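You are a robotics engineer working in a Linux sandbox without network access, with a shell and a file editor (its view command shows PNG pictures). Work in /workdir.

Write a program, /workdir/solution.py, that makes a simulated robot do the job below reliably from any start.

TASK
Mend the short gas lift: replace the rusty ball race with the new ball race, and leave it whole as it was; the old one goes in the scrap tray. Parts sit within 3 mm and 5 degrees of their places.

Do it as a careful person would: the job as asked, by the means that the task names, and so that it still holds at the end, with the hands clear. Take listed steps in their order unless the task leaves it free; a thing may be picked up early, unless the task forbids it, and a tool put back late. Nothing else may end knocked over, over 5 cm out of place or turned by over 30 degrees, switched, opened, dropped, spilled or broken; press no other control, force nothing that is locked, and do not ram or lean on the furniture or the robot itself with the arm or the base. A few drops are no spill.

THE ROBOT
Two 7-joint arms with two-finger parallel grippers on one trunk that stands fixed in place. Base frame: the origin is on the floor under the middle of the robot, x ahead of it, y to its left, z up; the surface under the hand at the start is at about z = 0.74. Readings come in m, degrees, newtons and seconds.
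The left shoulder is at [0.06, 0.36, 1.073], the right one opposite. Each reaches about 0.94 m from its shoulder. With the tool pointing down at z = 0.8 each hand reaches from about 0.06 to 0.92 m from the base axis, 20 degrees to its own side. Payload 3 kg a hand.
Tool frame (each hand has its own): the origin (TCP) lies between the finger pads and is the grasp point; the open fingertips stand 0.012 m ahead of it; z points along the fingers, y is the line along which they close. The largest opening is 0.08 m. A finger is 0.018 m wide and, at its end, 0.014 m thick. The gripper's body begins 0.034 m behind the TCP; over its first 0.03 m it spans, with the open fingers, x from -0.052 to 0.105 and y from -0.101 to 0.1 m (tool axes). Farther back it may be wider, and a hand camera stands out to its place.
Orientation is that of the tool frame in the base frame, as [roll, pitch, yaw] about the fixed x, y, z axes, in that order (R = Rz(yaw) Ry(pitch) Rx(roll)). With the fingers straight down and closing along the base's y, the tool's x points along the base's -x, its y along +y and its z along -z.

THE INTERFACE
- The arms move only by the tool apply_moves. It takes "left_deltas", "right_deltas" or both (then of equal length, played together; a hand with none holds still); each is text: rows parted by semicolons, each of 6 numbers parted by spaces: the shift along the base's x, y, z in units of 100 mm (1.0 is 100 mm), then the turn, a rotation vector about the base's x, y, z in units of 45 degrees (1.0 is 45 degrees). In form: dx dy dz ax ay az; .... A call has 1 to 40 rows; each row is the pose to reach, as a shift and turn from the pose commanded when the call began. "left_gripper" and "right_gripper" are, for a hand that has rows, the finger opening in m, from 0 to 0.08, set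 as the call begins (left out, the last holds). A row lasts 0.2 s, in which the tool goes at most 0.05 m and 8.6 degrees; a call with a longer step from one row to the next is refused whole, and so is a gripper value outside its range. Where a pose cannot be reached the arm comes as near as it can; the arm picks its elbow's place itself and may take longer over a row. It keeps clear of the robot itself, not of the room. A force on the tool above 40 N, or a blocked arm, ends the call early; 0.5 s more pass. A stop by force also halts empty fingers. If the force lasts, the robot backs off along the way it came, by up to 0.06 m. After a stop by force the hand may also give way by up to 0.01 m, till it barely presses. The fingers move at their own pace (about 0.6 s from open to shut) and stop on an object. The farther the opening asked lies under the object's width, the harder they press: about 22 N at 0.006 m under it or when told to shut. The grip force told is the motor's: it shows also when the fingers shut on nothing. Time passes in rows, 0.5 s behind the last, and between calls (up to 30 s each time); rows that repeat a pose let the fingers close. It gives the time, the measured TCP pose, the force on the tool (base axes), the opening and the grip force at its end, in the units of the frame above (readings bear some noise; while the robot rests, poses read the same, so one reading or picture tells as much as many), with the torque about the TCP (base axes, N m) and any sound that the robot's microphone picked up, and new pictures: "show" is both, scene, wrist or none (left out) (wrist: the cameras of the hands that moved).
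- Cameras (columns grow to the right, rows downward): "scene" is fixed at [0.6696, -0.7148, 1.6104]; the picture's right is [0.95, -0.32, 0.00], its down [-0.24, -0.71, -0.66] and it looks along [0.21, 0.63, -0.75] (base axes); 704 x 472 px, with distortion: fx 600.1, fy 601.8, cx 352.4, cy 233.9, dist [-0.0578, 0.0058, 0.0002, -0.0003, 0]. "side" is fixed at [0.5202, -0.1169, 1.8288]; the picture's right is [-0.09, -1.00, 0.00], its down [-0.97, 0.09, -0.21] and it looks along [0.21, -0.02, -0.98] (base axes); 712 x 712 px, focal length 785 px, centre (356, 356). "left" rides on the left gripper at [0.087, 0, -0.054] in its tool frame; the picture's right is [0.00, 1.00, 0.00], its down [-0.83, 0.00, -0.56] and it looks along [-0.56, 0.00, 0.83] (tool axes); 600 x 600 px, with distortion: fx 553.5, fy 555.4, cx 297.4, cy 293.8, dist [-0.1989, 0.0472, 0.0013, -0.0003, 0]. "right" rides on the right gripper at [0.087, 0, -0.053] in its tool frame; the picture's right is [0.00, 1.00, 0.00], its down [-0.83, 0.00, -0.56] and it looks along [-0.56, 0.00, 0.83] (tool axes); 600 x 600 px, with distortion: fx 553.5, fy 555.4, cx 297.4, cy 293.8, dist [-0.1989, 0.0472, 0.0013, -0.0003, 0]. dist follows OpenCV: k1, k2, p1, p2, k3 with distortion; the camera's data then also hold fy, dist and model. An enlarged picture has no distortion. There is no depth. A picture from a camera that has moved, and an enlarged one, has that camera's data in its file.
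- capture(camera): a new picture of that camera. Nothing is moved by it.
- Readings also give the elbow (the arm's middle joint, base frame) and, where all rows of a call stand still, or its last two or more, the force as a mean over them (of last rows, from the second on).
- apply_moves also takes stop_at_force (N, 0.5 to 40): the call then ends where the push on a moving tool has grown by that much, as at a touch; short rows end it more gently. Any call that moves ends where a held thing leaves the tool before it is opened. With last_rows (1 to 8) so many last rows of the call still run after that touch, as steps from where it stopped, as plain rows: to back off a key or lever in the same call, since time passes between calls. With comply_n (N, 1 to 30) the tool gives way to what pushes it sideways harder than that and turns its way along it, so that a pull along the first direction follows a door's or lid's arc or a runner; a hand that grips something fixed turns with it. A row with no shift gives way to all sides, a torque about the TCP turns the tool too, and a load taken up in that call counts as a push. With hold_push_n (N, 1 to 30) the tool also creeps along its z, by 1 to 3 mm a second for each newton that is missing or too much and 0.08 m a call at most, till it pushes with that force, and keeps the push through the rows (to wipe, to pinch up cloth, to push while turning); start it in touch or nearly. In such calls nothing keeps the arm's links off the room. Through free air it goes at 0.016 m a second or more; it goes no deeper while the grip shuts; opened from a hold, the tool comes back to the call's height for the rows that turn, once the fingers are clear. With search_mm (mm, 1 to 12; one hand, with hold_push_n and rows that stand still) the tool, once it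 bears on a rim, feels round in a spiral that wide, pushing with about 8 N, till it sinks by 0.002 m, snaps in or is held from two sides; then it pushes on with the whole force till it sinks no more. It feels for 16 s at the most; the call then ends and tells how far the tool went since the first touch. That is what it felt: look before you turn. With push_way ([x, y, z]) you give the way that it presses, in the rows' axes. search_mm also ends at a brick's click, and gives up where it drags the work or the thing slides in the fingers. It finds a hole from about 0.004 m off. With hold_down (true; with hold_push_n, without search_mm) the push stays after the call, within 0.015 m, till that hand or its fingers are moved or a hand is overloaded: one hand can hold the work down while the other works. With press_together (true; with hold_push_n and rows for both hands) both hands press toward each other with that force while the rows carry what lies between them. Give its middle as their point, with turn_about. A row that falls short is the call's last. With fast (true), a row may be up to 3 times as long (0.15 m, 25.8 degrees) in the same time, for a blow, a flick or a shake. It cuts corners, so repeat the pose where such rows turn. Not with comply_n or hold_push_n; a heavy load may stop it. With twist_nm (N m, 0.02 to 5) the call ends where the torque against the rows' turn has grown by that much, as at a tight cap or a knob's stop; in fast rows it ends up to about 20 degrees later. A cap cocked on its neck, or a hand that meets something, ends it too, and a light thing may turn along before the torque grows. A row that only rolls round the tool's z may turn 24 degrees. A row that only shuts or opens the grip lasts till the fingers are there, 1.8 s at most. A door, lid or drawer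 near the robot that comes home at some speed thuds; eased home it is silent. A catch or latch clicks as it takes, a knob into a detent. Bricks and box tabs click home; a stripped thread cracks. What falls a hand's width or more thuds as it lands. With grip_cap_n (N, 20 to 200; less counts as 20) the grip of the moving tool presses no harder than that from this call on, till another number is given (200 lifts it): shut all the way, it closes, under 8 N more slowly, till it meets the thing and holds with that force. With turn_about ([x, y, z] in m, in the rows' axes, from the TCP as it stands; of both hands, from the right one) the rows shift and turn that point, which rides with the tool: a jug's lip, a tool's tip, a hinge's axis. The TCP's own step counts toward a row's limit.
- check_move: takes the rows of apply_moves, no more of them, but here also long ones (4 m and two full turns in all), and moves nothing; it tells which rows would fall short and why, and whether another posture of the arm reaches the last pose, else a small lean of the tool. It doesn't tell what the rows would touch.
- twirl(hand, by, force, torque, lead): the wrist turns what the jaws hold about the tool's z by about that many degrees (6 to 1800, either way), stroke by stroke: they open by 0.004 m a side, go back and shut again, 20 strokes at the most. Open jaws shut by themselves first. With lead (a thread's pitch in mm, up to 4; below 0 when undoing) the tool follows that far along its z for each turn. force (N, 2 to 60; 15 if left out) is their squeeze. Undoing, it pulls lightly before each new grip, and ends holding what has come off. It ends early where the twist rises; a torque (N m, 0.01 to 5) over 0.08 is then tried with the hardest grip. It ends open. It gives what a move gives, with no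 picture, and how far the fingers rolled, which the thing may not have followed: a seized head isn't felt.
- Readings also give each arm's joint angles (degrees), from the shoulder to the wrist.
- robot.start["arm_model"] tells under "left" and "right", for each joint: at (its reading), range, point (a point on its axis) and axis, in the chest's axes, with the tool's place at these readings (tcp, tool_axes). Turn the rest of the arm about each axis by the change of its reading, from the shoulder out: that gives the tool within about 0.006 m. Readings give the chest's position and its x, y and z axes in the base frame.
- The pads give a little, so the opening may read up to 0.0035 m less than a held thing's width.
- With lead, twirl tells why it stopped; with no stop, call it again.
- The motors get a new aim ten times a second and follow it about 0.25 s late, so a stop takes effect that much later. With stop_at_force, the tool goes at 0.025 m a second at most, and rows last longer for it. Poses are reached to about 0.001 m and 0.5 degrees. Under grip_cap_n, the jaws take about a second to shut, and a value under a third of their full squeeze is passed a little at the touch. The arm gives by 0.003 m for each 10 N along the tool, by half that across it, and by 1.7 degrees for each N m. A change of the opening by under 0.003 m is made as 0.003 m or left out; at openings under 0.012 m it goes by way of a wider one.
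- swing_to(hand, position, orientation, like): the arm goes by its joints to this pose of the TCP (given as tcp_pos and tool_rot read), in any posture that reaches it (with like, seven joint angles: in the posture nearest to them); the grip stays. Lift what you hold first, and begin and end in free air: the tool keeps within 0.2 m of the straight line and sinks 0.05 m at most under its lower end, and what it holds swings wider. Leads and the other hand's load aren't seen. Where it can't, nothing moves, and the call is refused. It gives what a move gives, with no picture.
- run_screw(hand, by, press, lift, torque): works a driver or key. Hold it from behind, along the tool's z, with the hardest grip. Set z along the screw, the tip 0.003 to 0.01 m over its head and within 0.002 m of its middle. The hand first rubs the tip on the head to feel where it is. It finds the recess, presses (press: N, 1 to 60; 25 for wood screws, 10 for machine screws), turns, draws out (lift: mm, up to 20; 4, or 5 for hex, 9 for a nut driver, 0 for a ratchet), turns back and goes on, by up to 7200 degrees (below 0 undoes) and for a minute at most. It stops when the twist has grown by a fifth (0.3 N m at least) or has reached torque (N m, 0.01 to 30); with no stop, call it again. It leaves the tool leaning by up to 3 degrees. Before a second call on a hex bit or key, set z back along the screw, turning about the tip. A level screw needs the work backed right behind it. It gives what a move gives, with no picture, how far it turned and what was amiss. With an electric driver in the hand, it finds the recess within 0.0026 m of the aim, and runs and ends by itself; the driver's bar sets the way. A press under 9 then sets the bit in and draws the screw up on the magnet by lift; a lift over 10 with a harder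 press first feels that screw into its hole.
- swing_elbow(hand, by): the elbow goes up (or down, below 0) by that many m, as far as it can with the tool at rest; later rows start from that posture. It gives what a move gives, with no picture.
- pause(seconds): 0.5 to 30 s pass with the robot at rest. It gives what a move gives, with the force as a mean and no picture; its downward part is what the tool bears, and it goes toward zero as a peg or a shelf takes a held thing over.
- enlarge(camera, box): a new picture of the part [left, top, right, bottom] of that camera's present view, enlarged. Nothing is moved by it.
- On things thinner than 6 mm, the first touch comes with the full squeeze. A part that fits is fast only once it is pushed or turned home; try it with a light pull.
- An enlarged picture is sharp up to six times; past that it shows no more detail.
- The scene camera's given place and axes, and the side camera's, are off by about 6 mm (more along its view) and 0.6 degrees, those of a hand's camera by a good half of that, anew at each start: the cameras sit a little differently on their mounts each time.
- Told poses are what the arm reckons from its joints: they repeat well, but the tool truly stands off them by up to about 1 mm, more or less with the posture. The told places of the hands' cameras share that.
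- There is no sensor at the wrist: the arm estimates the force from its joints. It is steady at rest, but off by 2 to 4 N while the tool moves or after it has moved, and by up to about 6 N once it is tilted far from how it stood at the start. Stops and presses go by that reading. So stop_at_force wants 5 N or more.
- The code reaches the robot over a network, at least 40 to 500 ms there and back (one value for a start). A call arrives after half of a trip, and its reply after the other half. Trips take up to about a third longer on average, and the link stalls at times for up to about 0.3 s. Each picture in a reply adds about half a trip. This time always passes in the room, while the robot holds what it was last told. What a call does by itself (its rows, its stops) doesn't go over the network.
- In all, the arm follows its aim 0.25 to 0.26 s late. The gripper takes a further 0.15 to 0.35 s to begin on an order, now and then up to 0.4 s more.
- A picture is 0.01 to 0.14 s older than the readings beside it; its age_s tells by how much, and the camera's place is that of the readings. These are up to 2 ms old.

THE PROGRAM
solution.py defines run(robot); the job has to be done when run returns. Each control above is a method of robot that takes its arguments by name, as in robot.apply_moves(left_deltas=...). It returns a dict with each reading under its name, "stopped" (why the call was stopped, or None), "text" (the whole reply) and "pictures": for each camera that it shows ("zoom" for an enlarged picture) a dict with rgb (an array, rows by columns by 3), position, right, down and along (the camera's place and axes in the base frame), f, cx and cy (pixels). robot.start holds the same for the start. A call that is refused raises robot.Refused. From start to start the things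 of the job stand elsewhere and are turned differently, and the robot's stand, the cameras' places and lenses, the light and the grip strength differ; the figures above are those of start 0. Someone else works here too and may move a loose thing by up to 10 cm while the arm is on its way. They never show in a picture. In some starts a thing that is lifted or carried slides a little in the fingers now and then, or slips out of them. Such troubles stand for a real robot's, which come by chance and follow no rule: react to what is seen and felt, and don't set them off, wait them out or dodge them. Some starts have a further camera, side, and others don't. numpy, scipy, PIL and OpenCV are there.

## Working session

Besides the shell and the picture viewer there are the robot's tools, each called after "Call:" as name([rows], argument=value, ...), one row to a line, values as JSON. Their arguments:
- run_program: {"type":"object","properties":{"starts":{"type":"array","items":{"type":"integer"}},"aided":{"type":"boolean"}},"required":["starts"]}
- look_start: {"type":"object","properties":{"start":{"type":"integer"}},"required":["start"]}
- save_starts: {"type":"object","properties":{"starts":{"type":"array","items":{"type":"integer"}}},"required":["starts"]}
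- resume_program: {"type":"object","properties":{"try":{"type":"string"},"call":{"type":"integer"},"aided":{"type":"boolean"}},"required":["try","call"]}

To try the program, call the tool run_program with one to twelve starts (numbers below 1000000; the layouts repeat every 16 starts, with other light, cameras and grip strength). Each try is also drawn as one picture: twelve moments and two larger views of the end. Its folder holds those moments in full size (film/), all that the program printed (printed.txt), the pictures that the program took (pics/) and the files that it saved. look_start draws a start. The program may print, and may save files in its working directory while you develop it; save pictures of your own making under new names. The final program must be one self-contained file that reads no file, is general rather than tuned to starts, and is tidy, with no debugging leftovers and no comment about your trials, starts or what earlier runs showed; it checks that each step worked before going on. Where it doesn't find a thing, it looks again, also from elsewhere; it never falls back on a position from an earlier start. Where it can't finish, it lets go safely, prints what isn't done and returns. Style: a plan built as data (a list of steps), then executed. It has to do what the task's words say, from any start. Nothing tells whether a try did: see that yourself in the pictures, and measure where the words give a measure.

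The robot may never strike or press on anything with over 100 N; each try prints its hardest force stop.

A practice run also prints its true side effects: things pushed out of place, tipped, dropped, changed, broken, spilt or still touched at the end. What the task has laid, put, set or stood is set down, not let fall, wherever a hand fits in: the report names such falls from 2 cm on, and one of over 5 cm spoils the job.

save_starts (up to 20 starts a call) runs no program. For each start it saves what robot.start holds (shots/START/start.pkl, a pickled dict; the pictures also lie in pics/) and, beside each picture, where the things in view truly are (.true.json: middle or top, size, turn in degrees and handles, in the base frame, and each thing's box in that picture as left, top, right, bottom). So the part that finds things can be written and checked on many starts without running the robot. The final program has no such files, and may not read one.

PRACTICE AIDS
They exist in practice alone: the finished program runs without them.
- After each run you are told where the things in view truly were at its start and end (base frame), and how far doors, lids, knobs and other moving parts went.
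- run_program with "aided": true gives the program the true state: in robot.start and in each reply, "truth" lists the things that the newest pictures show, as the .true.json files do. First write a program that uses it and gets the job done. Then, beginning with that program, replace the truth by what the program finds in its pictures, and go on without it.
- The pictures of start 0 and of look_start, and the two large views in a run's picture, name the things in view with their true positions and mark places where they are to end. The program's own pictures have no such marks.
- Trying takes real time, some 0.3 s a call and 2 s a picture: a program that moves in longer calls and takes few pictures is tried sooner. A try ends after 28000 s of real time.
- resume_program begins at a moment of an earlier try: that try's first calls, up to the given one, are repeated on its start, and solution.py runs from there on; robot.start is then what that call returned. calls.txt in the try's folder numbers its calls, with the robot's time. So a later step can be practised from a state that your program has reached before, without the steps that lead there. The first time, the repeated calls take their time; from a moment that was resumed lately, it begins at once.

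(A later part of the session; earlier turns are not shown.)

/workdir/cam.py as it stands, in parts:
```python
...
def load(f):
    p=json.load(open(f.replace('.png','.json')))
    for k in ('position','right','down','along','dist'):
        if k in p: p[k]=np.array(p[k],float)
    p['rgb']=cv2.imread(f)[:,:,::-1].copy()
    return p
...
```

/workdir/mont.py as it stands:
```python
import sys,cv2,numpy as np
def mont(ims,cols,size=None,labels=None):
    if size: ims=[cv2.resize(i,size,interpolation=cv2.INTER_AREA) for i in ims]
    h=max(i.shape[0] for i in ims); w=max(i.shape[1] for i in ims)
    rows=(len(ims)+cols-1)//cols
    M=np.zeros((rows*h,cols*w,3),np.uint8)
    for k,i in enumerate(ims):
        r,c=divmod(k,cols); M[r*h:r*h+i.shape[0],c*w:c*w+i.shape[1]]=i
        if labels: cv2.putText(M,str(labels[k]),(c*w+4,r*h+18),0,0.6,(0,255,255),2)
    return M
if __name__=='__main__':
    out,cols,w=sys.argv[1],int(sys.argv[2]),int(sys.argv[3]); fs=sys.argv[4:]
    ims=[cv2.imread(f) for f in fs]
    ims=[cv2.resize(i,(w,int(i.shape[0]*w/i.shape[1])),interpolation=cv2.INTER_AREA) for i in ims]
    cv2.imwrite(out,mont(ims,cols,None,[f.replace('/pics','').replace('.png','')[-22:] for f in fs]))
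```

Call:
run_program(starts=[0], aided=true)

```text
start 0: the program ran to its end; ended at 269 s after 208 calls; force stops 0; side effects: none; picture: runs/006_start0/film.png
truly, at the start (base frame, m): ball race middle [0.882, -0.292, 0.752], turned 151.0 degrees; outer tube middle [0.665, -0.125, 0.852], turned -90.0 degrees; thrust washer middle [0.665, -0.125, 0.908], turned -90.0 degrees; retaining cap middle [0.665, -0.125, 0.92], turned -90.0 degrees; scrap tray top [0.725, 0.075, 0.744], turned -90.0 degrees
truly, at the end (base frame, m): thrust washer middle [0.665, -0.125, 0.882], turned -90.0 degrees; ball race middle [0.665, -0.125, 0.89], turned 122.0 degrees; thrust washer middle [0.665, -0.125, 0.897], turned -95.0 degrees; outer tube middle [0.666, -0.125, 0.852], turned -93.0 degrees; thrust washer middle [0.665, -0.125, 0.908], turned -95.0 degrees; retaining cap middle [0.665, -0.125, 0.92], turned -91.0 degrees; rusty ball race middle [0.725, 0.075, 0.748], turned -74.0 degrees; scrap tray top [0.725, 0.075, 0.744], turned -90.0 degrees
eat [ 0.6659 -0.1237  0.9155] e [-0.6  0.1  2. ] F [-0.9  0.7  4. ] w 0.0253 22.3  
 236.5 r open [ 0.6659 -0.1237  0.9155] e [-0.6  0.1  2. ] F [0.4 1.4 0.3] w 0.0473 0.1  
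 237.9 r rise [ 0.665 -0.125  0.965] e [-0.2  0.1 -0.1] F [ 0.2  1.3 -0.3] w 0.0473 0.0  
   FITTED top [ 0.   0.  -0.5] 0
== fit cap 0 10.613825594317646 0
 238.9 r up [ 0.665 -0.125  0.975] e [-0.3 -0.2  0.3] F [-1.   0.3 -0.8] w 0.0473 0.0  
 240.8 r over [ 0.64  -0.325  0.975] e [-0.7  0.6  0.1] F [-0.8  2.2  1. ] w 0.0422 0.1  
 242.7 r look [ 0.64  -0.325  0.795] e [-0.1  0.  -0.5] F [-1.3  1.6  0.6] w 0.0422 0.1  
   part cap [ 0.641 -0.326  0.747] 0
 244.2 r approach [ 0.641 -0.326  0.765] e [-0.5 -0.2  0.3] F [-0.8  0.9  0.8] w 0.0422 0.0  
 245.6 r down [ 0.641 -0.326  0.753] e [-0.3 -0.1  0.2] F [-0.2  1.3  1.1] w 0.0422 0.0  
 247.6 r close [ 0.641 -0.326  0.753] e [-0.3 -0.2  0.3] F [0.1 1.4 0.8] w 0.0211 22.1  
 249.2 r lift [ 0.641 -0.326  0.783] e [-0.2  0.6  0.5] F [-0.6  1.3  0.4] w 0.0211 21.5  
   REL cap [-0.8 -1.6  0.5] tilt 0
 251.3 r up [ 0.641 -0.326  0.975] e [-0.5  0.3  0.3] F [-0.7  0.4 -0.2] w 0.0211 22.2  
 253.1 r over [ 0.665 -0.125  0.975] e [-0.1 -0.6  0.5] F [-1.6  0.2 -0.8] w 0.0211 21.6  
 253.9 r above [ 0.665  -0.125   0.9535] e [-0.9  0.4  0.7] F [-1.8  0.8 -0.1] w 0.0211 21.8  
   REL cap [-0.1 -1.4 -0.2] tilt 0
 255.4 r align [ 0.6651 -0.1236  0.9415] e [-0.3  0.  -0.1] F [-1.8  0.5 -0.2] w 0.0211 21.8  
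 257.4 r seat [ 0.6651 -0.1236  0.9235] e [ 0.1 -0.1  3.6] F [-2.3  0.4  6. ] w 0.0211 22.0  
 258.3 r pull in [ 0.6651 -0.1236  0.922 ] e [ 0.1 -0.1  5.1] F [-1.5 -0.4  9. ] w 0.0211 22.1  
 259.1 r pull in [ 0.6651 -0.1236  0.9205] e [ 0.1 -0.1  6.5] F [-2.2 -0.7 10.8] w 0.0211 21.9  
 259.9 r pull in [ 0.6651 -0.1236  0.919 ] e [ 0.2 -0.2  8. ] F [-3.3 -1.3 14.4] w 0.0211 21.9  
 260.8 r pull in [ 0.6651 -0.1236  0.9175] e [ 0.2 -0.2  9.4] F [-4.3 -1.6 16.3] w 0.0211 21.8  
 261.6 r pull in [ 0.6651 -0.1236  0.916 ] e [ 0.1 -0.3  9.8] F [-6.1 -2.8 19.2] w 0.0211 22.1  {'heard': 'snap'}
 262.4 r relax [ 0.6652 -0.1239  0.9258] e [0. 0. 0.] F [-1.3  0.8  1.2] w 0.0211 21.9  
 264.0 r open [ 0.6652 -0.1239  0.9258] e [0. 0. 0.] F [-1.1  1.1  0.2] w 0.042 0.1  
 265.2 r rise [ 0.665 -0.125  0.965] e [-0.3 -0.3  0.5] F [-1.3  1.2  0.7] w 0.042 0.1  
   FITTED cap [ 0.   0.  -0.5] 0
 266.5 r  [ 0.665 -0.125  1.   ] e [-0.2 -0.4  0.6] F [-0.3  0.8  1. ] w 0.042 0.1  
 269.3 r  [ 0.45 -0.4   1.15] e [-0.2  0.  -0.4] F [-0.5  1.2  0.7] w 0.042 0.1
```

```bash
cd /workdir; D=$(ls -d runs/* | tail -1); ls $D; grep -v " up \| over \| look \| open \| rise \| lower \| approach " $D/printed.txt | cut -c1-190 | sed 's/stopped in row//; s/the force on the tool changed by as much.*/TOUCH/' | head -120
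```

```text
calls.txt
film
film.png
log.pkl
pics
printed.txt
solution.py
   2.2 l  [0.45 0.36 1.15] e [-0.8  0.4  0. ] F [-1.4  0.5  1.3] w 0.0801 0.2  
== take cap 10.613825594317646 0
  10.0 r down [ 0.665  -0.125   0.9265] e [ 0.   0.3 -0.1] F [-1.1  0.4  0.8] w 0.042 0.1  
  12.1 r close [ 0.665  -0.125   0.9265] e [-0.3  0.8  0.1] F [-1.7  2.7  1. ] w 0.0211 21.6  
  13.1 r pull [ 0.665 -0.125  0.928] e [-0.3  0.8 -1.4] F [ 0.8  3.9 -1.5] w 0.0211 22.5  
  13.9 r pull [ 0.665  -0.125   0.9295] e [-0.3  0.8 -2.9] F [ 2.1  4.6 -5.1] w 0.0211 22.1  
  14.7 r pull [ 0.665 -0.125  0.931] e [-0.3  0.8 -4.5] F [ 2.9  4.9 -7. ] w 0.0211 22.3  
  15.6 r pull [ 0.665  -0.125   0.9325] e [-0.3  0.8 -5.9] F [  4.2   5.3 -10.5] w 0.0211 22.0  
  16.4 r pull [ 0.665 -0.125  0.934] e [-0.1 -0.4  0.8] F [-1.9  0.5  4.4] w 0.0211 22.3  {'heard': 'pop'}
  17.6 r off [ 0.665  -0.125   0.9535] e [-0.2 -0.2  0.5] F [-0.4  0.2 -0.2] w 0.0211 22.2  
   REL cap [ 0.2 -0.8 -1. ] tilt 0
   REL cap [-0.8 -1.8 -1.3] tilt 0
  24.7 r set [ 0.64   -0.325   0.7495] e [0.7 0.  4.3] F [ 0.6  0.8 -0.2] w 0.0211 22.0  7 (right hand): TOUCH
== take top 10.613825594317646 0
  35.0 r down [ 0.665  -0.125   0.9185] e [ 0.4 -0.2  0.2] F [-1.2  0.4 -0.1] w 0.0471 0.1  
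  37.2 r close [ 0.665  -0.125   0.9185] e [0.2 0.4 0.1] F [-1.1  2.5 -0.6] w 0.0257 22.0  
  39.1 r off [ 0.665  -0.125   0.9535] e [-0.4 -0.2 -0.2] F [ 0.1  0.  -1.5] w 0.0257 22.1  
   REL top [-0.6 -0.8 -0.3] tilt 0
   REL top [-1.5 -2.  -0.5] tilt 0
  46.7 r set [ 0.64   -0.385   0.7495] e [ 0.3 -0.2  4.2] F [-0.6  1.8 -0.3] w 0.0255 22.0  7 (right hand): TOUCH
== take tube 10.613825594317646 0
  57.5 r down [ 0.665 -0.125  0.899] e [-0.1  0.  -0.1] F [-1.2  0.5 -0.2] w 0.0695 0.0  
  59.7 r close [ 0.665 -0.125  0.899] e [-0.3  0.3  0. ] F [-0.5  1.3  0.1] w 0.0488 21.9  
  64.1 r off [ 0.665 -0.125  1.04 ] e [ 0.2 -0.3  0.1] F [-0.2  1.4 -1.8] w 0.0488 22.0  
   REL tube [-0.2 -0.7 -0.1] tilt 0
   REL tube [-1.1 -1.1 -0.9] tilt 0
  71.4 r set [ 0.78  -0.455  0.836] e [ 0.6 -0.2  3.4] F [0.4 1.  0.7] w 0.0486 21.5  7 (right hand): TOUCH
== take upper 10.613825594317646 0
  83.3 r down [ 0.665  -0.125   0.9075] e [-0.5  0.  -0.5] F [-0.9  1.3  0.7] w 0.0466 0.0  
  85.3 r close [ 0.665  -0.125   0.9075] e [-0.4  0.6 -0.5] F [-0.7  4.3  1. ] w 0.0257 22.0  
  87.3 r off [ 0.665  -0.125   0.9535] e [-0.3  0.1 -0.2] F [-0.9  1.4  0.3] w 0.0255 21.5  
   REL upper [ 0.3 -1.1 -0.3] tilt 0
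   REL upper [-0.2 -1.4  0.3] tilt 0
  95.1 r set [ 0.64   -0.445   0.7495] e [-0.2 -0.5  3.6] F [-1.2  1.8 -0.4] w 0.0255 22.5  7 (right hand): TOUCH
  99.8 r  [ 0.64  -0.445  1.   ] e [-0.6  0.1  0. ] F [-1.   0.3 -0.8] w 0.0407 0.0  
 102.2 r  [ 0.45 -0.4   1.15] e [-0.3  0.2  0.2] F [-0.8  2.   0.6] w 0.0407 0.0  
== rusty -38.71750791183862 -23.198590513648185 0
 110.5 l down [ 0.665  -0.125   0.8997] e [-1.   0.5 -0.4] F [-0.6  1.2  2.5] w 0.046 0.1  
 112.5 l close [ 0.665  -0.125   0.8997] e [-0.9  0.4  0.3] F [-1.5  1.1  1.6] w 0.0246 21.9  
 114.8 l off [ 0.665  -0.125   0.9537] e [-0.7  0.5  0.2] F [-1.2 -0.2  0.9] w 0.0246 22.4  
   REL rusty [ 0.7 -0.5 -0.2] tilt 0
tray [0.725 0.075 0.744] [0.725 0.075 0.744]
   REL rusty [ 0.1 -0.2 -0.5] tilt 0
 122.2 l set [0.725  0.075  0.7537] e [0.1 0.  3.7] F [-0.8  0.5  1.3] w 0.0246 22.3  6 (left hand): TOUCH
 126.8 l  [0.725 0.075 1.   ] e [-0.2  0.3  0.4] F [0.5 0.5 1.4] w 0.0396 0.0  
 130.1 l  [0.45 0.36 1.15] e [-0.7  0.7 -0.8] F [ 0.9 -0.6  1.6] w 0.0396 0.2  
new [ 0.882 -0.292  0.748] [ 0.882 -0.292  0.752]
== fit new 40 10.613825594317646 18
   part new [ 0.882 -0.292  0.752] 0
 140.4 r down [ 0.882  -0.292   0.7634] e [-0.4    -0.1     0.5313] F [ 0.2 -0.2  0.4] w 0.0376 0.0  
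 142.4 r close [ 0.882  -0.292   0.7634] e [-0.4    -0.2     0.5313] F [ 0.3 -0.1  0.6] w 0.0231 22.2  
 144.1 r lift [ 0.882  -0.292   0.7934] e [-0.3    -0.3     0.9313] F [-0.2  1.7 -1.7] w 0.0231 22.4  
   REL new [ 0.3     0.3    -0.9313] tilt 0
 149.7 r above [ 0.665  -0.125   0.9554] e [-0.8     0.2    -0.0687] F [-1.1  1.8 -0.9] w 0.0231 22.2  
   REL new [ 1.8    -1.2    -0.9313] tilt 0
 151.1 r align [ 0.6632 -0.1238  0.9434] e [-0.5    -0.1     0.3313] F [-0.7  2.6 -1.3] w 0.0229 21.8  
 154.9 r seat [ 0.6632 -0.1238  0.8984] e [-0.2     0.2     3.3313] F [-2.4  0.6  4.9] w 0.0231 22.1  
   FITTED new [0. 0. 0.] 0
== fit upper 0 10.613825594317646 0
   part upper [ 0.64  -0.447  0.743] 0
 166.9 r down [ 0.64  -0.447  0.753] e [-0.5  0.2  0.5] F [-1.9  0.3  0.5] w 0.046 0.1  
 168.9 r close [ 0.64  -0.447  0.753] e [-0.4  0.1  0.5] F [-2.   0.4  0.6] w 0.0255 21.6  
 170.6 r lift [ 0.64  -0.447  0.783] e [-0.4 -0.2 -0.2] F [-1.6  1.2 -1. ] w 0.0255 22.3  
   REL upper [ 0.4 -1.8  0.2] tilt 0
 176.0 r above [ 0.665  -0.125   0.9535] e [-0.1  0.1  1.3] F [-0.9  2.8  0. ] w 0.0255 21.5  
   REL upper [ 0.1 -1.1 -0.8] tilt 0
 177.5 r align [ 0.6649 -0.1239  0.9415] e [0.2 0.2 0.3] F [-0.9  2.2 -0.1] w 0.0255 22.3  
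 180.7 r seat [ 0.6649 -0.1239  0.9045] e [0.5 0.1 2.9] F [-2.8  0.5  4.5] w 0.0253 21.7  
   FITTED upper [ 0.   0.  -0.5] 0
== fit tube 0 10.613825594317646 0
   part tube [ 0.78  -0.456  0.793] 0
 192.1 r down [ 0.78  -0.456  0.84 ] e [-0.4  0.   0.5] F [-0.2  0.6  1.4] w 0.0704 0.0  
 194.1 r close [ 0.78  -0.456  0.84 ] e [-0.4  0.   0.4] F [-0.2  0.7  1.3] w 0.0486 21.7  
 195.8 r lift [ 0.78  -0.456  0.87 ] e [ 0.3  0.4 -0.2] F [-1.   1.4 -2.3] w 0.0486 22.3  
   REL tube [-0.3 -1.4 -0.8] tilt 0
 201.4 r above [ 0.665 -0.125  1.04 ] e [0.1 0.6 0.2] F [-0.1  0.2 -2.4] w 0.0486 22.0  
   REL tube [-0.1 -0.6 -1.2] tilt 1
 206.8 r thread [ 0.6651 -0.1244  0.929 ] e [0.4 0.2 0.5] F [-1.7  2.2 -0.6] w 0.0486 22.1  
 209.8 r seat [ 0.6651 -0.1244  0.896 ] e [0.3 0.2 3.9] F [-3.3  0.2  5.7] w 0.0484 21.5  
   FITTED tube [ 1.  0. -0.] 0
== fit top 0 10.613825594317646 0
   part top [ 0.64  -0.387  0.743] 0
 221.8 r down [ 0.64  -0.387  0.753] e [0.  0.1 0. ] F [-0.2  2.1  2.4] w 0.0473 0.2  
 223.9 r close [ 0.64  -0.387  0.753] e [ 0.   0.  -0.1] F [-0.2  2.1  2.3] w 0.0253 22.0  
 225.5 r lift [ 0.64  -0.387  0.783] e [0.3 0.2 0.4] F [-0.6  0.4 -0.3] w 0.0253 22.0  
   REL top [-0.3 -1.2  0.6] tilt 0
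 230.6 r above [ 0.665  -0.125   0.9535] e [-0.1  0.3  0.8] F [-1.4  0.8 -0.1] w 0.0253 21.8  
   REL top [-0.9 -1.3 -0.3] tilt 0
 232.0 r align [ 0.6659 -0.1237  0.9415] e [-0.8  0.2  0.2] F [-0.7  1.3  0.2] w 0.0253 22.3  
 234.4 r seat [ 0.6659 -0.1237  0.9155] e [-0.6  0.1  2. ] F [-0.9  0.7  4. ] w 0.0253 22.3  
   FITTED top [ 0.   0.  -0.5] 0
== fit cap 0 10.613825594317646 0
   part cap [ 0.641 -0.326  0.747] 0
 245.6 r down [ 0.641 -0.326  0.753] e [-0.3 -0.1  0.2] F [-0.2  1.3  1.1] w 0.0422 0.0  
 247.6 r close [ 0.641 -0.326  0.753] e [-0.3 -0.2  0.3] F [0.1 1.4 0.8] w 0.0211 22.1  
 249.2 r lift [ 0.641 -0.326  0.783] e [-0.2  0.6  0.5] F [-0.6  1.3  0.4] w 0.0211 21.5  
   REL cap [-0.8 -1.6  0.5] tilt 0
 253.9 r above [ 0.665  -0.125   0.9535] e [-0.9  0.4  0.7] F [-1.8  0.8 -0.1] w 0.0211 21.8  
   REL cap [-0.1 -1.4 -0.2] tilt 0
 255.4 r align [ 0.6651 -0.1236  0.9415] e [-0.3  0.  -0.1] F [-1.8  0.5 -0.2] w 0.0211 21.8  
 257.4 r seat [ 0.6651 -0.1236  0.9235] e [ 0.1 -0.1  3.6] F [-2.3  0.4  6. ] w 0.0211 22.0  
 258.3 r pull in [ 0.6651 -0.1236  0.922 ] e [ 0.1 -0.1  5.1] F [-1.5 -0.4  9. ] w 0.0211 22.1  
 259.1 r pull in [ 0.6651 -0.1236  0.9205] e [ 0.1 -0.1  6.5] F [-2.2 -0.7 10.8] w 0.0211 21.9  
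 259.9 r pull in [ 0.6651 -0.1236  0.919 ] e [ 0.2 -0.2  8. ] F [-3.3 -1.3 14.4] w 0.0211 21.9  
 260.8 r pull in [ 0.6651 -0.1236  0.9175] e [ 0.2 -0.2  9.4] F [-4.3 -1.6 16.3] w 0.0211 21.8  
 261.6 r pull in [ 0.6651 -0.1236  0.916 ] e [ 0.1 -0.3  9.8] F [-6.1 -2.8 19.2] w 0.0211 22.1  {'heard': 'snap'}
 262.4 r relax [ 0.6652 -0.1239  0.9258] e [0. 0. 0.] F [-1.3  0.8  1.2] w 0.0211 21.9  
   FITTED cap [ 0.   0.  -0.5] 0
 266.5 r  [ 0.665 -0.125  1.   ] e [-0.2 -0.4  0.6] F [-0.3  0.8  1. ] w 0.042 0.1  
 269.3 r  [ 0.45 -0.4   1.15] e [-0.2  0.  -0.4] F [-0.5  1.2  0.7] w 0.042 0.1  
```

```bash
cd /workdir; python3 - <<'E'
s=open('aided1.py').read()
s=s.replace("LOG=[]\n","""LOG=[]
import builtins
_f=open('log.txt','w')
def print(*a):
    builtins.print(*a,file=_f,flush=True)
    if str(a[0]).startswith(('LOST','MOVED')): builtins.print(*a)
""")
open('aided1.py','w').write(s)
E
cp aided1.py solution.py
```

```text
(no output)
```

Call:
run_program(starts=[1,2,3,4,5,8,11,13], aided=true)

```text
start 1: the program ran to its end; ended at 265 s after 214 calls; force stops 0; side effects: none; picture: runs/007_start1/film.png
truly, at the start (base frame, m): ball race middle [0.796, -0.126, 0.752], turned 69.0 degrees; outer tube middle [0.665, 0.025, 0.852], turned -90.0 degrees; thrust washer middle [0.665, 0.025, 0.908], turned -90.0 degrees; retaining cap middle [0.665, 0.025, 0.92], turned -90.0 degrees; scrap tray top [0.772, 0.065, 0.744], turned 98.0 degrees
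truly, at the end (base frame, m): thrust washer middle [0.665, 0.025, 0.882], turned -90.0 degrees; ball race middle [0.665, 0.025, 0.89], turned 66.0 degrees; thrust washer middle [0.665, 0.025, 0.897], turned -98.0 degrees; outer tube middle [0.665, 0.025, 0.852], turned -89.0 degrees; thrust washer middle [0.665, 0.025, 0.908], turned -97.0 degrees; retaining cap middle [0.665, 0.025, 0.92], turned -89.0 degrees; rusty ball race middle [0.775, 0.063, 0.748], turned -125.0 degrees; scrap tray top [0.772, 0.065, 0.744], turned 98.0 degrees

start 2: the program ran to its end; ended at 99 s after 74 calls; force stops 0; side effects: none; picture: runs/007_start2/film.png
truly, at the start (base frame, m): ball race middle [0.874, -0.193, 0.752], turned -25.0 degrees; outer tube middle [0.665, -0.025, 0.852], turned -90.0 degrees; thrust washer middle [0.665, -0.025, 0.908], turned -90.0 degrees; retaining cap middle [0.665, -0.025, 0.92], turned -90.0 degrees; scrap tray top [0.725, 0.175, 0.744], turned -90.0 degrees
truly, at the end (base frame, m): rubber buffer middle [0.665, -0.025, 0.867], turned -90.0 degrees; thrust washer middle [0.665, -0.025, 0.882], turned -90.0 degrees; ball race middle [0.874, -0.193, 0.752], turned -25.0 degrees; thrust washer middle [0.589, -0.332, 0.743], turned -68.0 degrees; outer tube middle [0.781, -0.355, 0.793], turned -105.0 degrees; thrust washer middle [0.64, -0.283, 0.743], turned -106.0 degrees; retaining cap middle [0.64, -0.225, 0.747], turned -105.0 degrees; rusty ball race middle [0.665, -0.025, 0.89], turned -90.0 degrees; scrap tray top [0.725, 0.175, 0.744], turned -90.0 degrees; tilt housing middle [0.919, -0.555, 0.766], turned -89.0 degrees; pivot pin middle [0.817, -0.672, 0.768], turned 0.0 degrees; bearing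 block middle [0.883, -0.625, 0.776], turned -90.0 degrees; bearing block middle [0.883, -0.685, 0.776], turned -90.0 degrees; rubber stop middle [0.948, -0.635, 0.756], turned -87.0 degrees
LOST

start 3: the program ran to its end; ended at 326 s after 214 calls; force stops 0; side effects: none; picture: runs/007_start3/film.png
truly, at the start (base frame, m): ball race middle [0.844, -0.091, 0.752], turned 151.0 degrees; outer tube middle [0.665, 0.075, 0.852], turned -90.0 degrees; thrust washer middle [0.665, 0.075, 0.908], turned -90.0 degrees; retaining cap middle [0.665, 0.075, 0.92], turned -90.0 degrees; scrap tray top [0.795, 0.104, 0.744], turned -19.0 degrees
truly, at the end (base frame, m): rubber buffer middle [0.665, 0.075, 0.867], turned -90.0 degrees; thrust washer middle [0.665, 0.075, 0.882], turned -90.0 degrees; ball race middle [0.665, 0.075, 0.89], turned 174.0 degrees; thrust washer middle [0.665, 0.075, 0.897], turned -96.0 degrees; outer tube middle [0.666, 0.075, 0.852], turned -88.0 degrees; thrust washer middle [0.665, 0.075, 0.908], turned -95.0 degrees; retaining cap middle [0.665, 0.075, 0.921], turned -89.0 degrees; rusty ball race middle [0.799, 0.102, 0.748], turned -126.0 degrees; scrap tray top [0.795, 0.104, 0.744], turned -19.0 degrees

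start 4: the program ran to its end; ended at 319 s after 214 calls; force stops 0; side effects: none; picture: runs/007_start4/film.png
truly, at the start (base frame, m): ball race middle [0.705, -0.14, 0.752], turned 168.0 degrees; outer tube middle [0.665, -0.025, 0.852], turned -90.0 degrees; thrust washer middle [0.665, -0.025, 0.908], turned -90.0 degrees; retaining cap middle [0.665, -0.025, 0.92], turned -90.0 degrees; scrap tray top [0.725, 0.175, 0.744], turned -90.0 degrees; scrap tray middle [0.725, 0.175, 0.753], turned -90.0 degrees
truly, at the end (base frame, m): thrust washer middle [0.665, -0.025, 0.882], turned -90.0 degrees; ball race middle [0.665, -0.025, 0.89], turned 108.0 degrees; thrust washer middle [0.665, -0.025, 0.897], turned -98.0 degrees; outer tube middle [0.665, -0.024, 0.852], turned -91.0 degrees; thrust washer middle [0.665, -0.025, 0.908], turned -97.0 degrees; retaining cap middle [0.665, -0.025, 0.92], turned -91.0 degrees; rusty ball race middle [0.724, 0.174, 0.748], turned -75.0 degrees; scrap tray top [0.725, 0.175, 0.744], turned -90.0 degrees

start 5: the program ran to its end; ended at 258 s after 218 calls; force stops 0; side effects: none; picture: runs/007_start5/film.png
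truly, at the start (base frame, m): ball race middle [0.812, -0.085, 0.752], turned -35.0 degrees; outer tube middle [0.665, 0.075, 0.852], turned -90.0 degrees; thrust washer middle [0.665, 0.075, 0.908], turned -90.0 degrees; retaining cap middle [0.665, 0.075, 0.92], turned -90.0 degrees; scrap tray top [0.725, 0.275, 0.744], turned -90.0 degrees; scrap tray middle [0.725, 0.275, 0.753], turned -90.0 degrees
truly, at the end (base frame, m): rubber buffer middle [0.665, 0.075, 0.867], turned -90.0 degrees; thrust washer middle [0.665, 0.075, 0.882], turned -90.0 degrees; ball race middle [0.665, 0.075, 0.89], turned -66.0 degrees; thrust washer middle [0.665, 0.075, 0.897], turned -95.0 degrees; outer tube middle [0.665, 0.075, 0.852], turned -88.0 degrees; thrust washer middle [0.665, 0.075, 0.908], turned -96.0 degrees; retaining cap middle [0.665, 0.075, 0.921], turned -91.0 degrees; rusty ball race middle [0.725, 0.275, 0.748], turned -74.0 degrees; scrap tray top [0.725, 0.275, 0.744], turned -90.0 degrees
MOVED new [ 0.812 -0.085  0.748] [ 0.728 -0.091  0.752]

start 8: the program ran to its end; ended at 200 s after 155 calls; force stops 0; side effects: none; picture: runs/007_start8/film.png
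truly, at the start (base frame, m): ball race middle [0.833, -0.07, 0.752], turned 105.0 degrees; outer tube middle [0.715, 0.075, 0.852], turned -90.0 degrees; thrust washer middle [0.715, 0.075, 0.908], turned -90.0 degrees; retaining cap middle [0.715, 0.075, 0.92], turned -90.0 degrees; scrap tray top [0.775, 0.275, 0.744], turned -90.0 degrees; scrap tray middle [0.775, 0.275, 0.753], turned -90.0 degrees
truly, at the end (base frame, m): rubber buffer middle [0.715, 0.075, 0.867], turned -92.0 degrees; thrust washer middle [0.715, 0.075, 0.882], turned -92.0 degrees; thrust washer middle [0.715, 0.075, 0.897], turned -102.0 degrees; outer tube middle [1.056, -0.202, 0.765], turned 16.0 degrees; thrust washer middle [0.64, -0.185, 0.743], turned -112.0 degrees; retaining cap middle [0.64, -0.125, 0.747], turned -107.0 degrees; rusty ball race middle [0.776, 0.275, 0.748], turned -74.0 degrees; scrap tray top [0.775, 0.275, 0.744], turned -90.0 degrees; leaflet middle [1.095, 0.05, 0.873], turned -72.0 degrees
LOST

start 11: the program ran to its end; ended at 267 s after 216 calls; force stops 0; side effects: none; picture: runs/007_start11/film.png
truly, at the start (base frame, m): ball race middle [0.822, -0.276, 0.755], turned -70.0 degrees; outer tube middle [0.665, -0.075, 0.852], turned -90.0 degrees; thrust washer middle [0.665, -0.075, 0.908], turned -90.0 degrees; retaining cap middle [0.665, -0.075, 0.92], turned -90.0 degrees; scrap tray top [0.725, 0.125, 0.744], turned -90.0 degrees; scrap tray middle [0.725, 0.125, 0.753], turned -90.0 degrees
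truly, at the end (base frame, m): thrust washer middle [0.665, -0.075, 0.882], turned -90.0 degrees; ball race middle [0.665, -0.075, 0.89], turned -73.0 degrees; thrust washer middle [0.665, -0.075, 0.897], turned -93.0 degrees; outer tube middle [0.665, -0.075, 0.852], turned -91.0 degrees; thrust washer middle [0.665, -0.075, 0.908], turned -92.0 degrees; retaining cap middle [0.665, -0.075, 0.921], turned -90.0 degrees; rusty ball race middle [0.725, 0.126, 0.748], turned -74.0 degrees; scrap tray top [0.725, 0.125, 0.744], turned -90.0 degrees

start 13: the program ran to its end; ended at 253 s after 208 calls; force stops 0; side effects: none; picture: runs/007_start13/film.png
truly, at the start (base frame, m): ball race middle [0.752, -0.096, 0.752], turned -84.0 degrees; outer tube middle [0.665, 0.025, 0.852], turned -90.0 degrees; thrust washer middle [0.665, 0.025, 0.908], turned -90.0 degrees; retaining cap middle [0.665, 0.025, 0.92], turned -90.0 degrees; scrap tray top [0.725, 0.225, 0.744], turned -90.0 degrees
truly, at the end (base frame, m): rubber buffer middle [0.665, 0.025, 0.867], turned -91.0 degrees; thrust washer middle [0.665, 0.025, 0.882], turned -91.0 degrees; ball race middle [0.665, 0.025, 0.89], turned -36.0 degrees; thrust washer middle [0.665, 0.025, 0.897], turned -97.0 degrees; outer tube middle [0.665, 0.025, 0.852], turned -89.0 degrees; thrust washer middle [0.665, 0.025, 0.908], turned -97.0 degrees; retaining cap middle [0.665, 0.025, 0.92], turned -90.0 degrees; rusty ball race middle [0.726, 0.228, 0.748], turned -78.0 degrees; scrap tray top [0.725, 0.225, 0.744], turned -90.0 degrees
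```

```bash
cd /workdir; for s in 2 8; do grep -B7 -A14 LOST runs/007_start$s/log.txt | cut -c1-260 | grep -v "bearing\|tilt hous\|pivot\|t-shirt"; done; grep -B4 -A2 MOVED runs/007_start5/log.txt | cut -c1-200; for s in 1 2 3 4 5 8 11 13; do echo start $s; grep REL runs/007_start$s/log.txt | python3 -c "
import sys,re
for l in sys.stdin:
    m=re.match(r'\s*REL (\w+) \[(.*)\] tilt (\d+)',l); v=[float(x) for x in m[2].split()]
    if max(map(abs,v))>2.3 or int(m[3])>1: print('   ',l.strip())
"; grep -B1 "pop\|snap" runs/007_start$s/log.txt | grep -v "^--" | sed 's/.* F /F /' | tr '\n' ' '; echo; done
```

```text
  85.2 r down [ 0.665  -0.025   0.9075] e [ 0.1  0.4 -0.5] F [-1.3 -1.4  1.5] w 0.0471 0.0  
  87.5 r close [ 0.665  -0.025   0.9075] e [ 0.3  0.  -0.2] F [-1.7 -1.   1.3] w 0.0251 32.3  
  89.7 r off [ 0.665  -0.025   0.9535] e [-0.4  0.2 -0.7] F [-0.2 -2.3 -1.3] w 0.0251 32.2  
   REL upper [ 0.4 -0.2  0.2] tilt 0
  90.9 r up [ 0.665 -0.025  0.975] e [-0.5  0.4 -0.7] F [-0.3 -0.9  0.3] w 0.0251 32.6  
  93.5 r over [ 0.64  -0.345  0.975] e [-0.2 -0.1  0.2] F [-0.9  0.3 -0.3] w 0.0251 32.1  
  95.0 r lower [ 0.64   -0.345   0.7735] e [ -0.9   0.2 114.4] F [-1.5 -1.6  0. ] w 0.0 24.6 stopped in row 3 (right hand): the held thing left the tool; the commanded pose is now the measured one {'heard': 'thud', 'stopped in row 3 (right hand)': 'the held th
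LOST
    rubber buffer [0.665, -0.025, 0.867] 0
    thrust washer [0.665, -0.025, 0.882] 0
    ball race [0.874, -0.193, 0.752] 0
    thrust washer [0.589, -0.332, 0.743] 180
    outer tube [0.781, -0.355, 0.793] 0
    thrust washer [0.64, -0.283, 0.743] 0
    retaining cap [0.64, -0.225, 0.747] 0
    rusty ball race [0.665, -0.025, 0.89] 0
    scrap tray None None
    rubber stop [0.948, -0.635, 0.756] 0
 187.2 r approach [ 0.78  -0.254  0.852] e [ 0.6  0.3 -0.1] F [ 0.7  0.  -3.3] w 0.0704 0.0  
 188.7 r down [ 0.78  -0.254  0.84 ] e [0.5 0.4 0.5] F [-1.  -0.1 -2. ] w 0.0704 0.0  
 190.7 r close [ 0.78  -0.254  0.84 ] e [0.5 0.5 0.4] F [-0.8 -0.1 -1.6] w 0.0486 27.0  
 192.3 r lift [ 0.78  -0.254  0.87 ] e [ 0.4  0.2 -0.6] F [-0.4 -1.3 -3.3] w 0.0486 27.2  
   REL tube [-0.4 -0.2 -0.4] tilt 0
 194.2 r up [ 0.78  -0.254  1.04 ] e [-0.2  0.1  0.4] F [ 0.1 -0.6 -4.1] w 0.0486 27.3  
 195.8 r over [0.715 0.075 1.04 ] e [  33.3 -169.9   -0.3] F [ 0.2 -1.  -3. ] w 0.0 12.5 stopped in row 5 (right hand): the held thing left the tool; the commanded pose is now the measured one {'heard': 'thud', 'stopped in row 5 (right hand)': 'the held thing 
LOST
    rubber buffer [0.715, 0.075, 0.867] 0
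    thrust washer [0.715, 0.075, 0.882] 0
    ball race [0.715, 0.075, 0.89] 0
    thrust washer [0.715, 0.075, 0.897] 0
    outer tube [1.056, -0.202, 0.765] 90
    thrust washer [0.64, -0.185, 0.743] 0
    retaining cap [0.64, -0.125, 0.747] 0
    rusty ball race [0.776, 0.275, 0.748] 0
    scrap tray None None
    leaflet [1.095, 0.05, 0.873] 0
    rubber buffer [0.715, 0.075, 0.867] 0
    thrust washer [0.715, 0.075, 0.882] 0
    thrust washer [0.715, 0.075, 0.897] 0
    outer tube [1.056, -0.202, 0.765] 90
new [ 0.812 -0.085  0.748] [ 0.812 -0.085  0.752]
== fit new 45 17.85822359736933 6
 125.2 r over [ 0.812 -0.085  1.05 ] e [0.8 0.3 0. ] F [0.2 0.5 0. ] w 0.0382 0.0  
 128.1 r look [ 0.812  -0.085   0.8023] e [ 0.3     0.3    -0.0645] F [ 0.6  1.1 -0.6] w 0.0382 0.0  
MOVED new [ 0.812 -0.085  0.748] [ 0.728 -0.091  0.752]
 129.8 r up [ 0.812 -0.085  0.975] e [ 0.5 -0.6 -0.1] F [ 0.4  0.2 -1.2] w 0.0382 0.0  
 130.9 r over [ 0.728 -0.091  0.975] e [ 0.  -0.3  0.1] F [ 0.7  0.3 -1. ] w 0.0382 0.1  
start 1
F [ -2.7  -0.2 -17.8] w 0.0207 34.8   F [-0.5  0.9  1.6] w 0.0207 34.6  {'heard': 'pop'} F [-5.7 -4.5 23.7] w 0.0211 34.9  {'hardest press of base, trunk or arm so far': '33 N', 'stops so far': 1} F [-7.6 -5.6 25.4] w 0.0209 35.6  {'heard': 'snap', 'hardest press of base, trunk or arm so far': '33 N', 'stops so far': 1} 
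start 2
F [  1.2  -1.4 -13.5] w 0.0209 31.9   F [-3.5 -2.5 10.5] w 0.0209 32.3  {'heard': 'pop'} 
start 3
F [  1.1   0.9 -21.4] w 0.0205 34.0   F [ 1.7  0.8 -1.2] w 0.0205 33.9  {'heard': 'pop'} 
start 4
F [  3.4   5.4 -13.6] w 0.0208 37.4   F [-0.3 -1.9  0. ] w 0.0208 36.9  {'heard': 'pop'} F [-0.1 -0.8 -1. ] w 0.0208 36.9   F [  4.1   2.1 -11.9] w 0.0208 36.8 stopped in row 6 (right hand): the force on the tool changed by as much as was asked; the commanded pose now l {'heard': 'snap', 'stopped in row 6 (right hand)': "the force on the tool changed by as much as was asked; the commanded pose now lies on the row's line, as far along as the tool got"} 
start 5
    REL top [ 0.   0.5 -2.8] tilt 0
F [ -0.5   0.2 -19.2] w 0.0206 35.2   F [ 1.1 -0.1  0.2] w 0.0206 35.2  {'heard': 'pop'} 
start 8
F [  0.8   0.6 -13.4] w 0.0207 26.9   F [ 0.3  0.6 -0.3] w 0.0207 26.9  {'heard': 'pop'} 
start 11
    REL new [-0.1 -0.3  0. ] tilt 16
    REL new [-1.1  0.2 -0.2] tilt 16
F [ 11.3   2.1 -18.1] w 0.0208 38.1   F [ 2.1 -1.1 -0.9] w 0.0208 37.4  {'heard': 'pop'} 
start 13
    REL cap [-0.8 -0.4 -3.6] tilt 0
F [  5.6  -1.  -10.9] w 0.0205 35.6   F [-0.5  0.8  0. ] w 0.0205 35.6  {'heard': 'pop'} F [-4.  -2.8 15.8] w 0.0205 36.0   F [-3.3 -3.6 16.1] w 0.0205 36.1  {'heard': 'snap'} 
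```

```bash
cd /workdir; for s in 3 5 11 4; do echo start $s; grep -A16 "== fit cap" runs/007_start$s/log.txt >/dev/null; sed -n '/== fit cap/,$p' runs/007_start$s/log.txt | grep "seat\|pull in\|relax\|FITTED" | cut -c1-170 | tail -7; done; grep -h "hardest" runs/007_start*/log.txt | head -2 | cut -c1-400; grep -n "hardest" runs/007_start1/log.txt | head -1 | cut -c1-60
```

```text
start 3
 311.6 r pull in [0.6644 0.0758 0.918 ] e [ 0.5 -0.1  8.8] F [-2.7 -6.1 13.5] w 0.0205 33.5  
 312.7 r pull in [0.6644 0.0758 0.9165] e [ 0.5 -0.1 10.3] F [-3.5 -6.6 15.2] w 0.0205 33.7  
 313.8 r pull in [0.6644 0.0758 0.915 ] e [ 0.5 -0.1 11.8] F [-4.4 -7.4 18.3] w 0.0205 34.3  
 314.8 r pull in [0.6644 0.0758 0.9135] e [ 0.5 -0.1 13.3] F [-5.2 -8.  19.8] w 0.0205 34.3  
 315.8 r pull in [0.6644 0.0758 0.912 ] e [ 0.6 -0.1 14.7] F [-6.4 -9.  23. ] w 0.0205 34.1  
 316.8 r relax [0.665  0.0757 0.9267] e [0.  0.1 0.3] F [ 0.3 -0.9  1.5] w 0.0205 34.4  
   FITTED cap [0.  0.  0.5] 0
start 5
 247.2 r pull in [0.6657 0.0754 0.9236] e [-0.1 -0.3  2.8] F [-1.2 -0.9  4.5] w 0.0206 34.9  
 248.0 r pull in [0.6657 0.0754 0.9221] e [-0.1 -0.3  4.2] F [-2.  -1.8  6.2] w 0.0206 34.6  
 248.8 r pull in [0.6657 0.0754 0.9206] e [-0.1 -0.3  5.6] F [-3.7 -2.8  9.7] w 0.0206 35.1  
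 249.5 r pull in [0.6657 0.0754 0.9191] e [-0.1 -0.3  7. ] F [-4.1 -3.2 10.8] w 0.0206 34.8  
 250.3 r pull in [0.6657 0.0754 0.9176] e [-0.1 -0.3  8.4] F [-4.9 -3.7 12.5] w 0.0206 34.5  
 251.0 r relax [0.6656 0.0751 0.926 ] e [0.  0.  0.5] F [-1.2  0.   1.5] w 0.0206 34.6  
   FITTED cap [0.  0.  0.5] 0
start 11
 255.2 r pull in [ 0.665  -0.0746  0.9236] e [ 0.4 -0.5  3.4] F [ 1.3 -5.5  4.4] w 0.0208 37.7  
 256.0 r pull in [ 0.665  -0.0746  0.9221] e [ 0.4 -0.5  4.9] F [ 2.5 -4.2  5.6] w 0.0208 38.0  
 256.8 r pull in [ 0.665  -0.0746  0.9206] e [ 0.4 -0.5  6.4] F [ 1.2 -4.7  9.1] w 0.0208 37.5  
 257.6 r pull in [ 0.665  -0.0746  0.9191] e [ 0.4 -0.5  7.8] F [ 0.8 -5.3 10.8] w 0.0208 37.9  
 258.4 r pull in [ 0.665  -0.0746  0.9176] e [ 0.5 -0.6  9.3] F [-0.3 -6.1 14.2] w 0.0208 37.9  
 259.3 r relax [ 0.6655 -0.0752  0.9269] e [-0.1  0.1  0.2] F [ 2.6 -1.4 -0.2] w 0.0208 37.7  
   FITTED cap [0.  0.  0.5] 0
start 4
 304.6 r pull in [ 0.665  -0.0244  0.9167] e [-0.2  0.   9.1] F [-1.4 -1.6  2.6] w 0.0208 36.8  
 305.6 r pull in [ 0.665  -0.0244  0.9152] e [-0.2  0.  10.6] F [-2.1 -1.9  4.3] w 0.0208 36.9  
 306.7 r pull in [ 0.665  -0.0244  0.9137] e [-0.2  0.  12.1] F [-3.3 -3.   7.6] w 0.0208 37.4  
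 307.6 r pull in [ 0.665  -0.0244  0.9122] e [-0.2  0.  13.6] F [-4.3 -3.3  9.6] w 0.0208 36.9  
 308.6 r pull in [ 0.665  -0.0244  0.9107] e [-0.1  0.  15.1] F [-5.7 -4.1 12.8] w 0.0208 37.1  
 309.7 r relax [ 0.6649 -0.0244  0.9258] e [0. 0. 0.] F [  4.    1.5 -11.8] w 0.0208 36.8  
   FITTED cap [ 0.   0.  -0.5] 0
 117.6 l set [0.772  0.065  0.7537] e [ 4.3 -1.9 13.6] F [-0.7 -0.4  0.3] w 0.0229 35.2 stopped in row 6 (left hand): the arm was blocked (forearm on something outside); the commanded pose is now th {'the left forearm leant on something, up to 39 N': '', 'hardest press of base, trunk or arm so far': '33 N', 'stops so far': 1, 'stopped in row 6 (left hand)': 'the arm was blocked (forearm on somethi
 119.2 l open [0.7763 0.0631 0.7673] e [ 0.2 -0.1  0.1] F [-0.8 -0.3  0.3] w 0.0399 0.1  {'the left forearm leant on something, up to 11 N': '', 'hardest press of base, trunk or arm so far': '33 N', 'stops so far': 1}
85: 117.6 l set [0.772  0.065  0.7537] e [ 4.3 -1.9 13.6] F 
```

```bash
cd /workdir; cat > data.py <<'E'
import pickle,glob,cv2,numpy as np
def logs(pat='runs/00[67]_start*/log.pkl'):
    for f in sorted(glob.glob(pat)):
        L=pickle.load(open(f,'rb'))
        for e in L:
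            e['pic']['rgb']=cv2.imdecode(e['pic']['rgb'],1); e['run']=f.split('/')[1]
        yield f.split('/')[1],L
E
python3 - <<'E'
from data import *
from mont import mont
ims=[];lab=[]
for run,L in logs('runs/007_start*/log.pkl'):
    if run[-2:] not in('t1','t3','11','13'): continue
    for e in L:
        if e['label'] in [('near','top',False),('near','new',False),('held3','new',True),('held3','upper',True),('near','tube',False),('held3','tube',True),('near','rusty',True)]:
            ims.append(e['pic']['rgb'][:,:,::-1]); lab.append(run[4:]+e['label'][1])
cv2.imwrite('v/a.png',mont(ims,7,(280,280),lab))
E
```

```text
(no output)
```

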